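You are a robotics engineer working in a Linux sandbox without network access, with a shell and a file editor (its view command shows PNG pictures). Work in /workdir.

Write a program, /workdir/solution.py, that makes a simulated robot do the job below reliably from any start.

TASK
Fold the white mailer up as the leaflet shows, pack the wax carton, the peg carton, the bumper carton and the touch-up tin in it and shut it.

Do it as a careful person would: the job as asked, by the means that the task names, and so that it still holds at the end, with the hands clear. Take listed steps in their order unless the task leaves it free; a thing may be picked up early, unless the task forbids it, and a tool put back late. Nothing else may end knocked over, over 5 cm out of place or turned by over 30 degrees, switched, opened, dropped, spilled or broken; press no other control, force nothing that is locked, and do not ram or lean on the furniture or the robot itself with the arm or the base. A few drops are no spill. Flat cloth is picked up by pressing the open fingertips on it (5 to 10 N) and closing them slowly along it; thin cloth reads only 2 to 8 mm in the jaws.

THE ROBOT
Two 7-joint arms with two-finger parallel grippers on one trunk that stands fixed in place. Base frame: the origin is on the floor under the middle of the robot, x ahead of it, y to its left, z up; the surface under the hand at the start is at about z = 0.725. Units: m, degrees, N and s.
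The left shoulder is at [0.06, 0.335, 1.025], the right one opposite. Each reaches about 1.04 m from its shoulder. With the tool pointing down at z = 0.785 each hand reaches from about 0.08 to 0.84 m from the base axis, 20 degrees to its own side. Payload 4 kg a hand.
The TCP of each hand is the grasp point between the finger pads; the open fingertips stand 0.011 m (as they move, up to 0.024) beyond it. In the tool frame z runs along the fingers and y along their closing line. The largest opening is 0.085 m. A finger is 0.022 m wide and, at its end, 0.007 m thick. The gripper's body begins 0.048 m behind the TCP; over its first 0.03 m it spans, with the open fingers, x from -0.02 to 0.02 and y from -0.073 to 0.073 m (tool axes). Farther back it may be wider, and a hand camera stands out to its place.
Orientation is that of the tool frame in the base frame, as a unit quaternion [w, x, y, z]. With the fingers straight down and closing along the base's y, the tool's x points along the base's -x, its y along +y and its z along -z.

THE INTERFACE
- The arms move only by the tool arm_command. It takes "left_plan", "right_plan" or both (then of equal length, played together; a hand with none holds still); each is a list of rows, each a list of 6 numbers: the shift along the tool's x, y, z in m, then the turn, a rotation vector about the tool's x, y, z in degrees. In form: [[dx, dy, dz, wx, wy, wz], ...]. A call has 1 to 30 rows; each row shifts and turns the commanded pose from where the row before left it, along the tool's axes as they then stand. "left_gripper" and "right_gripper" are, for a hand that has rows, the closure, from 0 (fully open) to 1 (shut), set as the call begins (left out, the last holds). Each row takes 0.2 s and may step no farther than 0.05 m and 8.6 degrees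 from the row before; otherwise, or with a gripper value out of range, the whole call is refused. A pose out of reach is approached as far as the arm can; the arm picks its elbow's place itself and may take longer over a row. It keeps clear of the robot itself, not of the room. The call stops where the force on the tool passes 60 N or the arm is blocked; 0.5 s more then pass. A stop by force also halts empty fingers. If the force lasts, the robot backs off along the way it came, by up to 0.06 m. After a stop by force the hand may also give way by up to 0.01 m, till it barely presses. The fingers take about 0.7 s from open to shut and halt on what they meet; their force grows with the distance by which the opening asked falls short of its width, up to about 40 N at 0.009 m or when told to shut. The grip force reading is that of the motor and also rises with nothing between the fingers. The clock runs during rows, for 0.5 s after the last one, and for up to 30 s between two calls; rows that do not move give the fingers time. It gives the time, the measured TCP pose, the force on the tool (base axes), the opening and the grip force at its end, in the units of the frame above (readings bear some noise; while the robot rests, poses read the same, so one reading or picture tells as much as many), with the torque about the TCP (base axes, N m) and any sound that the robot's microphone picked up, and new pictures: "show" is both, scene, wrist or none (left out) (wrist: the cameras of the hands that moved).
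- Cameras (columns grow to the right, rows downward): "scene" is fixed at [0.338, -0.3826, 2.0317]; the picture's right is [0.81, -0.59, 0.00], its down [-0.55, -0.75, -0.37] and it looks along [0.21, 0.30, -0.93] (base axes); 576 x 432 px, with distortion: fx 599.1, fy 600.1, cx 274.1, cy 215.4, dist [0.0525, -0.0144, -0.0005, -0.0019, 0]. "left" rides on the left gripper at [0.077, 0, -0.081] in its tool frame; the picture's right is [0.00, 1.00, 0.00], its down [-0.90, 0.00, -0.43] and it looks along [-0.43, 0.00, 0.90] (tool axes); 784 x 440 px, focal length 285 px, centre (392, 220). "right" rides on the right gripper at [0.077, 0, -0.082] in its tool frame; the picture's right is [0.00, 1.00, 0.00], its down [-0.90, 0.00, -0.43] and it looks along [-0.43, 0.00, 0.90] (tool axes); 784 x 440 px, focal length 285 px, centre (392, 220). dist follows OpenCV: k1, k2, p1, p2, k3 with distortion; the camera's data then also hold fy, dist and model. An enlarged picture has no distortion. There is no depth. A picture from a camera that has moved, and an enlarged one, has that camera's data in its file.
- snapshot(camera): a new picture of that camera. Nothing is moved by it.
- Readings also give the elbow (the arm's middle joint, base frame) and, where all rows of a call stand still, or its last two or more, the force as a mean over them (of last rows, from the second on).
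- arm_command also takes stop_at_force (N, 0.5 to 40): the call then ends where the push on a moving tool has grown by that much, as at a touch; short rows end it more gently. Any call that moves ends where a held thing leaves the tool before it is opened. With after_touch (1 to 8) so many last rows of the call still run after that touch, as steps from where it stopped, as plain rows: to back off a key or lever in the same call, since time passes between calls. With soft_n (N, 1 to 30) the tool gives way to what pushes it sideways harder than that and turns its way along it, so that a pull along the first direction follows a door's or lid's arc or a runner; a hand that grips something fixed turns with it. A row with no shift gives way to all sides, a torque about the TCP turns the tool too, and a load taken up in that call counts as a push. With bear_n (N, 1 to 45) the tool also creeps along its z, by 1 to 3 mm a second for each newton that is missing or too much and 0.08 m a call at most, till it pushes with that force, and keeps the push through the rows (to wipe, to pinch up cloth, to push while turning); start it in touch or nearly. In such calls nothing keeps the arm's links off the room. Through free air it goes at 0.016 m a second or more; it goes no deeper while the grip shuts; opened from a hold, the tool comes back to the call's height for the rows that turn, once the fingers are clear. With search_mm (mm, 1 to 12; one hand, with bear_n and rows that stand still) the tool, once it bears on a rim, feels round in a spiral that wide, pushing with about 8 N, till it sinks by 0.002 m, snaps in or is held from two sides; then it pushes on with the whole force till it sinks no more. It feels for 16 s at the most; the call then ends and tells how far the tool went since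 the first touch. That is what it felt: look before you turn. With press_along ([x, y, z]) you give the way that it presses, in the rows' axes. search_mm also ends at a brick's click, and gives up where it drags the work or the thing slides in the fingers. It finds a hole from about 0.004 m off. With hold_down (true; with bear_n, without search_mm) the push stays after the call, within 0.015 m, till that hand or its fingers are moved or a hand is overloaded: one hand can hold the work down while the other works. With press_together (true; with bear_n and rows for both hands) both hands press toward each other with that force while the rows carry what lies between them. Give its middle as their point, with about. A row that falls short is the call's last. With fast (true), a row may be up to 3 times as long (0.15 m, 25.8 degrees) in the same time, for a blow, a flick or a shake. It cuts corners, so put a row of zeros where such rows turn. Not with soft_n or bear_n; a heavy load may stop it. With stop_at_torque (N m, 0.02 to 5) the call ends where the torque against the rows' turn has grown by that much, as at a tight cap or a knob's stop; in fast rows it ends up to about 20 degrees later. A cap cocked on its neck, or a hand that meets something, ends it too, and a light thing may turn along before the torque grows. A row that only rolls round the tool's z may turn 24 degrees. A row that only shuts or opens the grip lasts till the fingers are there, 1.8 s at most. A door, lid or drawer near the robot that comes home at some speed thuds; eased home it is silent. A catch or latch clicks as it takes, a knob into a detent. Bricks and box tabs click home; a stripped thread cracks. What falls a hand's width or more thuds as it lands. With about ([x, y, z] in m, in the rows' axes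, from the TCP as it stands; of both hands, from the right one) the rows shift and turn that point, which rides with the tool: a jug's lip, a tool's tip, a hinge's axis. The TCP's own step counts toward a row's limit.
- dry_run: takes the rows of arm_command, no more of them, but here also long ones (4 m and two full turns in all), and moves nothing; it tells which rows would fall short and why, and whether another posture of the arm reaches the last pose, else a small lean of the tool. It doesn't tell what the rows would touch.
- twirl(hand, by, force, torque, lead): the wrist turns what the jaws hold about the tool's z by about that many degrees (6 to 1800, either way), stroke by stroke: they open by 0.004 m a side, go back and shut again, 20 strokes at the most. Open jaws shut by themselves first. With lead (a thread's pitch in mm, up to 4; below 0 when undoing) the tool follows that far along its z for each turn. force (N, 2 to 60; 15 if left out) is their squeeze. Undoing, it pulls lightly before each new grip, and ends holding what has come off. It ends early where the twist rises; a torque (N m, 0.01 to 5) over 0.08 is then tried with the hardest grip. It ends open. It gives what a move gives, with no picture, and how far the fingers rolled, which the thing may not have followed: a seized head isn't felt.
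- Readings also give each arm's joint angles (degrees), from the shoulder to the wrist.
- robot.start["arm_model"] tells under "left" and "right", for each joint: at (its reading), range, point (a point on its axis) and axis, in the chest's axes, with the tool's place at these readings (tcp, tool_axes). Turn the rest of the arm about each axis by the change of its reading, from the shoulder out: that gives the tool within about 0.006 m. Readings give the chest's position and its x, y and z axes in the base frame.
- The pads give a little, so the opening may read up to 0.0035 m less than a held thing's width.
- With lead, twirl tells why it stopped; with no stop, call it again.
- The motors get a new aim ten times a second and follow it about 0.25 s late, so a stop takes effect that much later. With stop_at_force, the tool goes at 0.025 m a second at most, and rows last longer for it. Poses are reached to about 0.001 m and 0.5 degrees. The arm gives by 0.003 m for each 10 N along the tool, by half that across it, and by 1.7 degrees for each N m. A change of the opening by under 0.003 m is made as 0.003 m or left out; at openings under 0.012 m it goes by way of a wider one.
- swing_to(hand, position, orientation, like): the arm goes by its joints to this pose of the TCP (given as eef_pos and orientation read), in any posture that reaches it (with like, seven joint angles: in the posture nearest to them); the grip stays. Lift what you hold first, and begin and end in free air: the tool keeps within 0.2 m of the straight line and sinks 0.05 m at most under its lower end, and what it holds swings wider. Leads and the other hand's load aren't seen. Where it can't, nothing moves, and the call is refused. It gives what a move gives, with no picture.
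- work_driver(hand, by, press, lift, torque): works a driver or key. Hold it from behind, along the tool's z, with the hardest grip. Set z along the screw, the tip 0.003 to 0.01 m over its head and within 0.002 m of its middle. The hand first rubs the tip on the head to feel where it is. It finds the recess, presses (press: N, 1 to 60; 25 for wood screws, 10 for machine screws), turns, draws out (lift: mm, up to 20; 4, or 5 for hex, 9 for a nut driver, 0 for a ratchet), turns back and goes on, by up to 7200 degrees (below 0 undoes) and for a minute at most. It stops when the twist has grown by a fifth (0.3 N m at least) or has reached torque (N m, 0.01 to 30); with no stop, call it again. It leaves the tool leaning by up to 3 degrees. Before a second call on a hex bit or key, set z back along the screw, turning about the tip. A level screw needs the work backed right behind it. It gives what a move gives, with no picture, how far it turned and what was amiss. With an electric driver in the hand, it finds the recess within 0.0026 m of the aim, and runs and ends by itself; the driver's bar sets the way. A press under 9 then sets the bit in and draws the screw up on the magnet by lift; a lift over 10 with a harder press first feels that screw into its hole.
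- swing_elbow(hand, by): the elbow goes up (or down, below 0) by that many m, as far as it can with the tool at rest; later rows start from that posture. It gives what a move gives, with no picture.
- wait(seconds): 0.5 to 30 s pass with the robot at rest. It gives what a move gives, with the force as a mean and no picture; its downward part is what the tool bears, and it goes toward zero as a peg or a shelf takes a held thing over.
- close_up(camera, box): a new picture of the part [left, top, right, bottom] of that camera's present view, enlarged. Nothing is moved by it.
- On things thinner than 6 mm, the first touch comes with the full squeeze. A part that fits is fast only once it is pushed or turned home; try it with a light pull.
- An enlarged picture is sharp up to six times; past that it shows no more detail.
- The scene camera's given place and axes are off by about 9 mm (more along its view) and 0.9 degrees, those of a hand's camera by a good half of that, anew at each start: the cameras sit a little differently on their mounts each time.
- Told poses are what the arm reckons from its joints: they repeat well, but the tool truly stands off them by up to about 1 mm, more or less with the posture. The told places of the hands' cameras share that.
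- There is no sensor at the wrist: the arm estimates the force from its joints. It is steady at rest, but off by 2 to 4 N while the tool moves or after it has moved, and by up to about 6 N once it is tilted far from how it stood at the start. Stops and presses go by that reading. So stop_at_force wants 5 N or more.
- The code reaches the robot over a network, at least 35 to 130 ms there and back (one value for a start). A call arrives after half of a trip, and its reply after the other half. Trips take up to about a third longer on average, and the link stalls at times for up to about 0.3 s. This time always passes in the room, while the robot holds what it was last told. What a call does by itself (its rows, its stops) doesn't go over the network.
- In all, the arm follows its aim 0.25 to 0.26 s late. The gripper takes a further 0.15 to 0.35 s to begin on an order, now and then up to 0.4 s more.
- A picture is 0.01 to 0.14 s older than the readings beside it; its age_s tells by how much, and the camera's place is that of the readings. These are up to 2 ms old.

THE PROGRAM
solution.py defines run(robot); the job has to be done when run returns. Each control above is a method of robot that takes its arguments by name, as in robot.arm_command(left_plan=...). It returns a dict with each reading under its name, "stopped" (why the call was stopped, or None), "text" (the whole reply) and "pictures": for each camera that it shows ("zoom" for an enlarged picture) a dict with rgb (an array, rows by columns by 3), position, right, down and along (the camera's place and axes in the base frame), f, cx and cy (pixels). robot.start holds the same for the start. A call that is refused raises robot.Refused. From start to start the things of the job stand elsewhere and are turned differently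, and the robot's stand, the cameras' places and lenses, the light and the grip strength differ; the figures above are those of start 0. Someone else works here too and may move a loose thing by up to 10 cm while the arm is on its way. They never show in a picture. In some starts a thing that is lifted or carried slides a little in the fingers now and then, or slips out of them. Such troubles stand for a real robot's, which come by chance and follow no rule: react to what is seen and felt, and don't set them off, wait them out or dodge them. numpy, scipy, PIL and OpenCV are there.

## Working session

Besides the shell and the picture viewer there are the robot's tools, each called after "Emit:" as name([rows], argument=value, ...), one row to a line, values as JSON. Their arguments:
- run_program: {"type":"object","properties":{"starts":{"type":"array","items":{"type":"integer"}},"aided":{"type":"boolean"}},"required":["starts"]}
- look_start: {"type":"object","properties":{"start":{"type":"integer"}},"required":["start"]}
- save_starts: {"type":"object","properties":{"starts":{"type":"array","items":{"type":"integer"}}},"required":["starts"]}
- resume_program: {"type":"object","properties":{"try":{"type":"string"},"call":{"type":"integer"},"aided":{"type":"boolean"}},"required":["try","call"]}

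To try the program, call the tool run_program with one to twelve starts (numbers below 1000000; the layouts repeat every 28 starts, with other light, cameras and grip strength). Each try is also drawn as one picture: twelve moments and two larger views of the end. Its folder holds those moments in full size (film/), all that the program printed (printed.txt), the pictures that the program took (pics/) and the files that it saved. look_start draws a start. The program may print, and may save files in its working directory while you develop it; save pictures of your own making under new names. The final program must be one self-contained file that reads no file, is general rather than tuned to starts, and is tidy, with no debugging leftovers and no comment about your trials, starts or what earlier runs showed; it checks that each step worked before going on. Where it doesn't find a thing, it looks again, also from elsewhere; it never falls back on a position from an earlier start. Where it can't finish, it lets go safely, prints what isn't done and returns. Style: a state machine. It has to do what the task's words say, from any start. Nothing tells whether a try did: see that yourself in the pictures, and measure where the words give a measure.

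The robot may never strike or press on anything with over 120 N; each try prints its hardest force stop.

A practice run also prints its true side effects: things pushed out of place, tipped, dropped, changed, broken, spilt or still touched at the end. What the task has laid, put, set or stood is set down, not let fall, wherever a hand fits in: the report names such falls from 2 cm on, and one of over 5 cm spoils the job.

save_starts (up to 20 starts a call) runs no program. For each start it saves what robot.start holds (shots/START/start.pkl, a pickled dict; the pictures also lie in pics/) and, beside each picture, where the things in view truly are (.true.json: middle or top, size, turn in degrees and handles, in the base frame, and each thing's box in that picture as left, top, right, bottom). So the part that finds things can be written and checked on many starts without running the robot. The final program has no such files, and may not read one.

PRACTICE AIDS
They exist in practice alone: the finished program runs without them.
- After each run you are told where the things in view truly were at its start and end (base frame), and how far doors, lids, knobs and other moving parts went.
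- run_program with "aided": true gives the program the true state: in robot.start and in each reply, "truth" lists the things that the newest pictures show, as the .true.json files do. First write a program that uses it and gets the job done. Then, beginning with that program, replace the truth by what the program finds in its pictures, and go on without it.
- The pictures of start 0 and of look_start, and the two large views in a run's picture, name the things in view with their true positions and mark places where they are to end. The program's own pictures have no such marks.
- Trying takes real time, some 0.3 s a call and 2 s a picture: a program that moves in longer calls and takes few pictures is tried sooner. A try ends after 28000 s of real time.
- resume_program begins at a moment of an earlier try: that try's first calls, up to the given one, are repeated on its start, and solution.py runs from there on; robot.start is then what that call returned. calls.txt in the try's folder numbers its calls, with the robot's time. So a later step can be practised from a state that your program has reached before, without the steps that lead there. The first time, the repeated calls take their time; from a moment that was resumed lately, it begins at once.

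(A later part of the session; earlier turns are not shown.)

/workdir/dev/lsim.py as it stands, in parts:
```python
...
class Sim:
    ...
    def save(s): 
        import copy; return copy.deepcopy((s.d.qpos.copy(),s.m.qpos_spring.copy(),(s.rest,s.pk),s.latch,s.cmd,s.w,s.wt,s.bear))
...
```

```bash
cd /workdir; cat > /tmp/mont.py <<'E'
import glob,sys
from PIL import Image, ImageDraw
ds=sorted(glob.glob('runs/072_start*'))
k=int(sys.argv[1])
W,H=480,360
M=Image.new('RGB',(W*4,H*3))
for i,d in enumerate(ds):
    P=sorted(glob.glob(d+'/pics/*_right.png'))[k]
    im=Image.open(P).convert('RGB').crop((232,20,552,260)).resize((W,H),Image.LANCZOS)
    ImageDraw.Draw(im).text((4,4),d[-12:]+' '+P[-14:],fill=(255,0,0))
    M.paste(im,((i%4)*W,(i//4)*H))
M.save('/tmp/m.png')
E
python3 /tmp/mont.py -3
```

```text
(no output)
```

View /tmp/m.png

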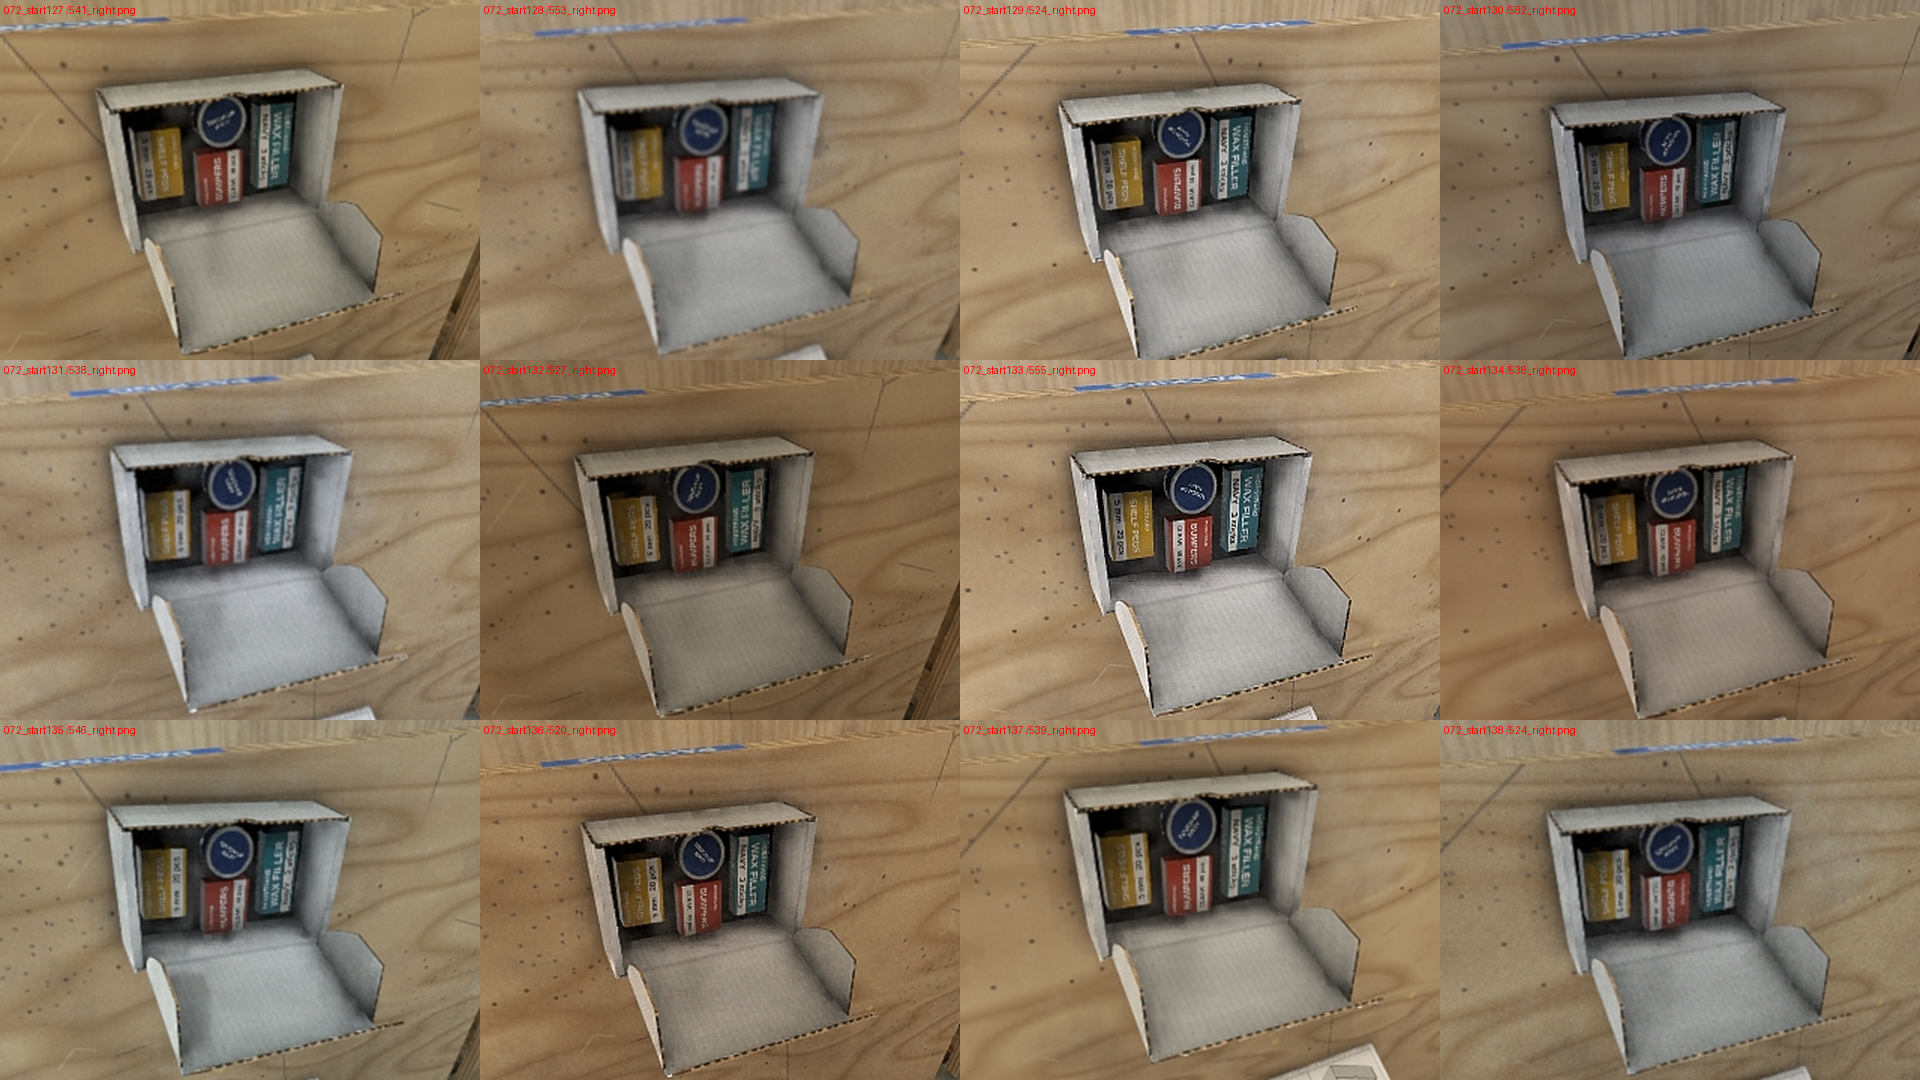

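```bash
cd /workdir; python3 /tmp/mont.py -1; for d in runs/072_start*; do echo "== $d"; cat $d/printed.txt | head -8; done; echo; wc -l solution.py; grep -nE "open\(|pickle|np\.load|np\.save|imwrite|imread|truth|\bstart [0-9]|TODO|debug" solution.py; python3 -m py_compile solution.py && echo compiled
```

```text
== runs/072_start127
== runs/072_start128
Looking again: the load has slipped or was not gripped.
== runs/072_start129
Looking again: the bumper carton has been moved.
== runs/072_start130
Looking again: the load has slipped or was not gripped.
Looking again: the load has slipped or was not gripped.
Looking again: the peg carton has been moved.
== runs/072_start131
Looking again: it found no way there; nothing moved.
Looking again: the wax carton has been moved.
== runs/072_start132
== runs/072_start133
== runs/072_start134
== runs/072_start135
== runs/072_start136
== runs/072_start137
== runs/072_start138

1662 solution.py
compiled
```

View /tmp/m.png

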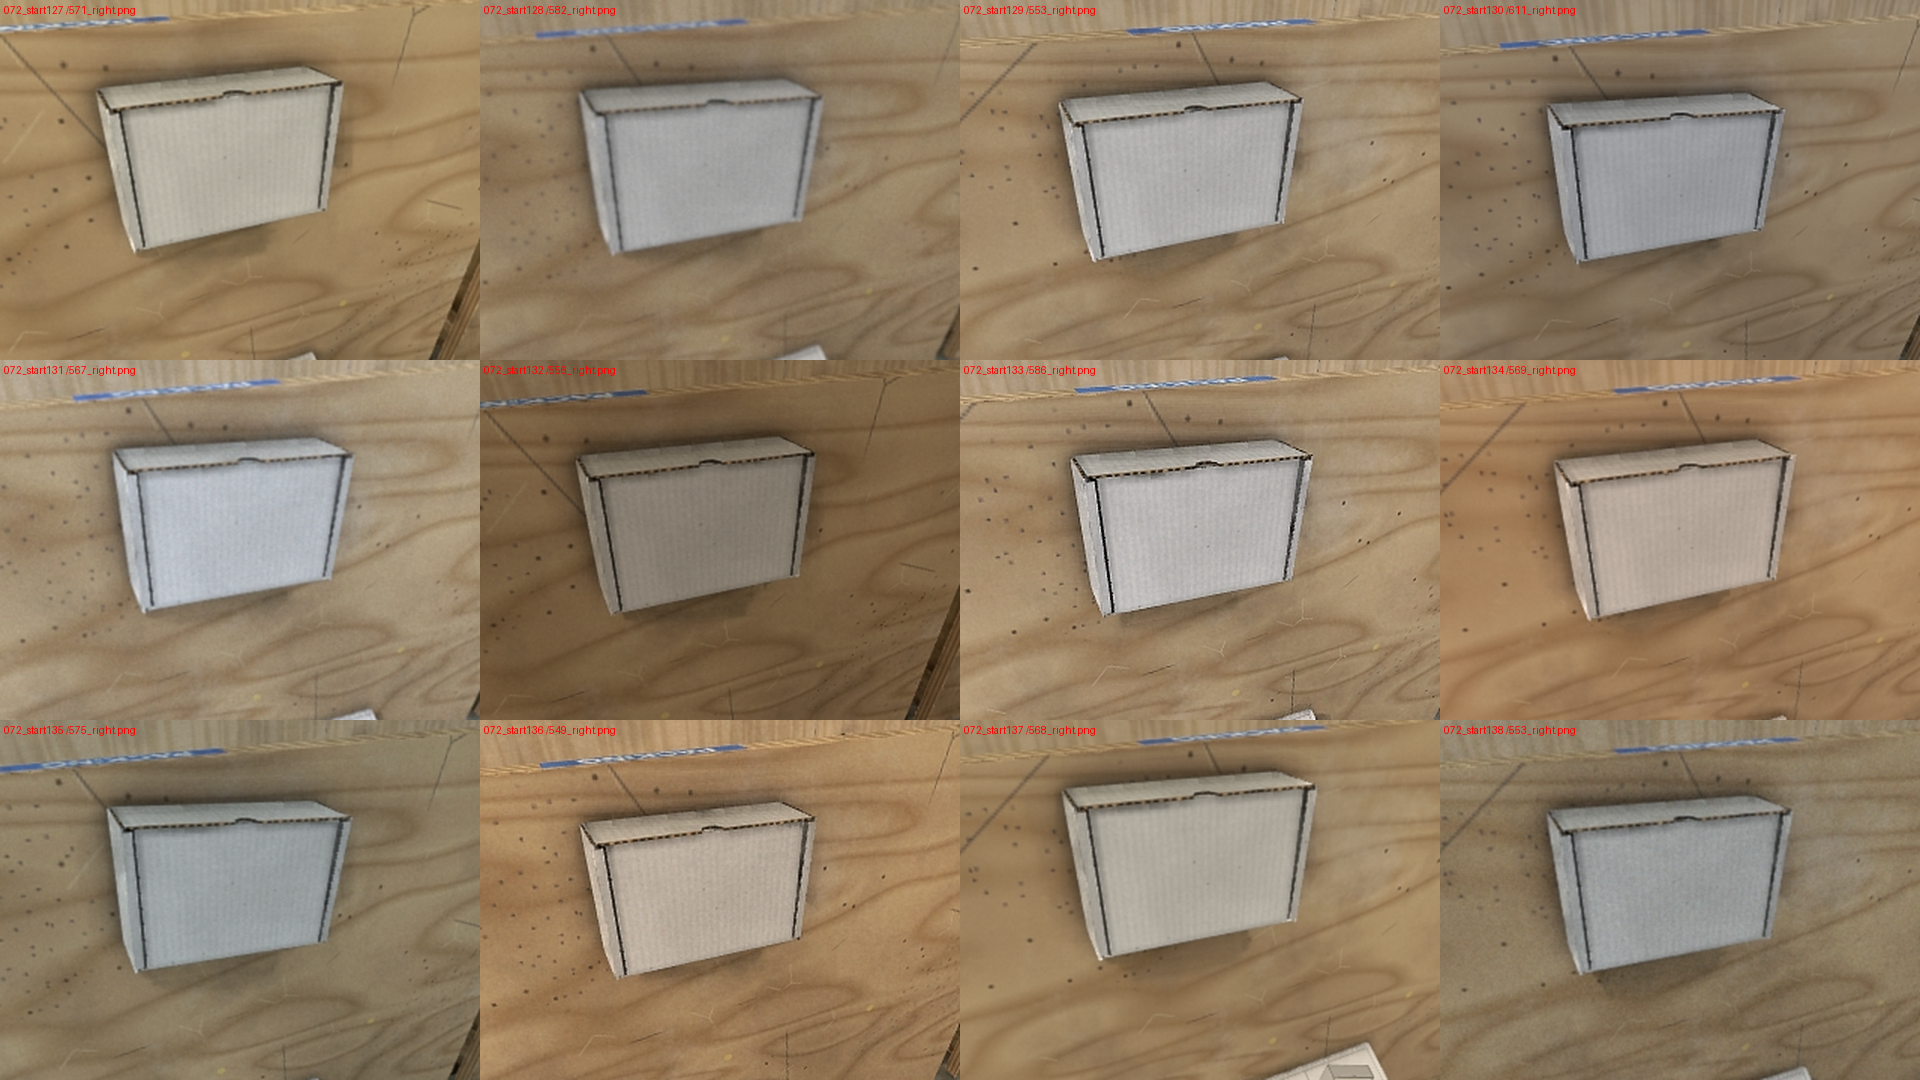

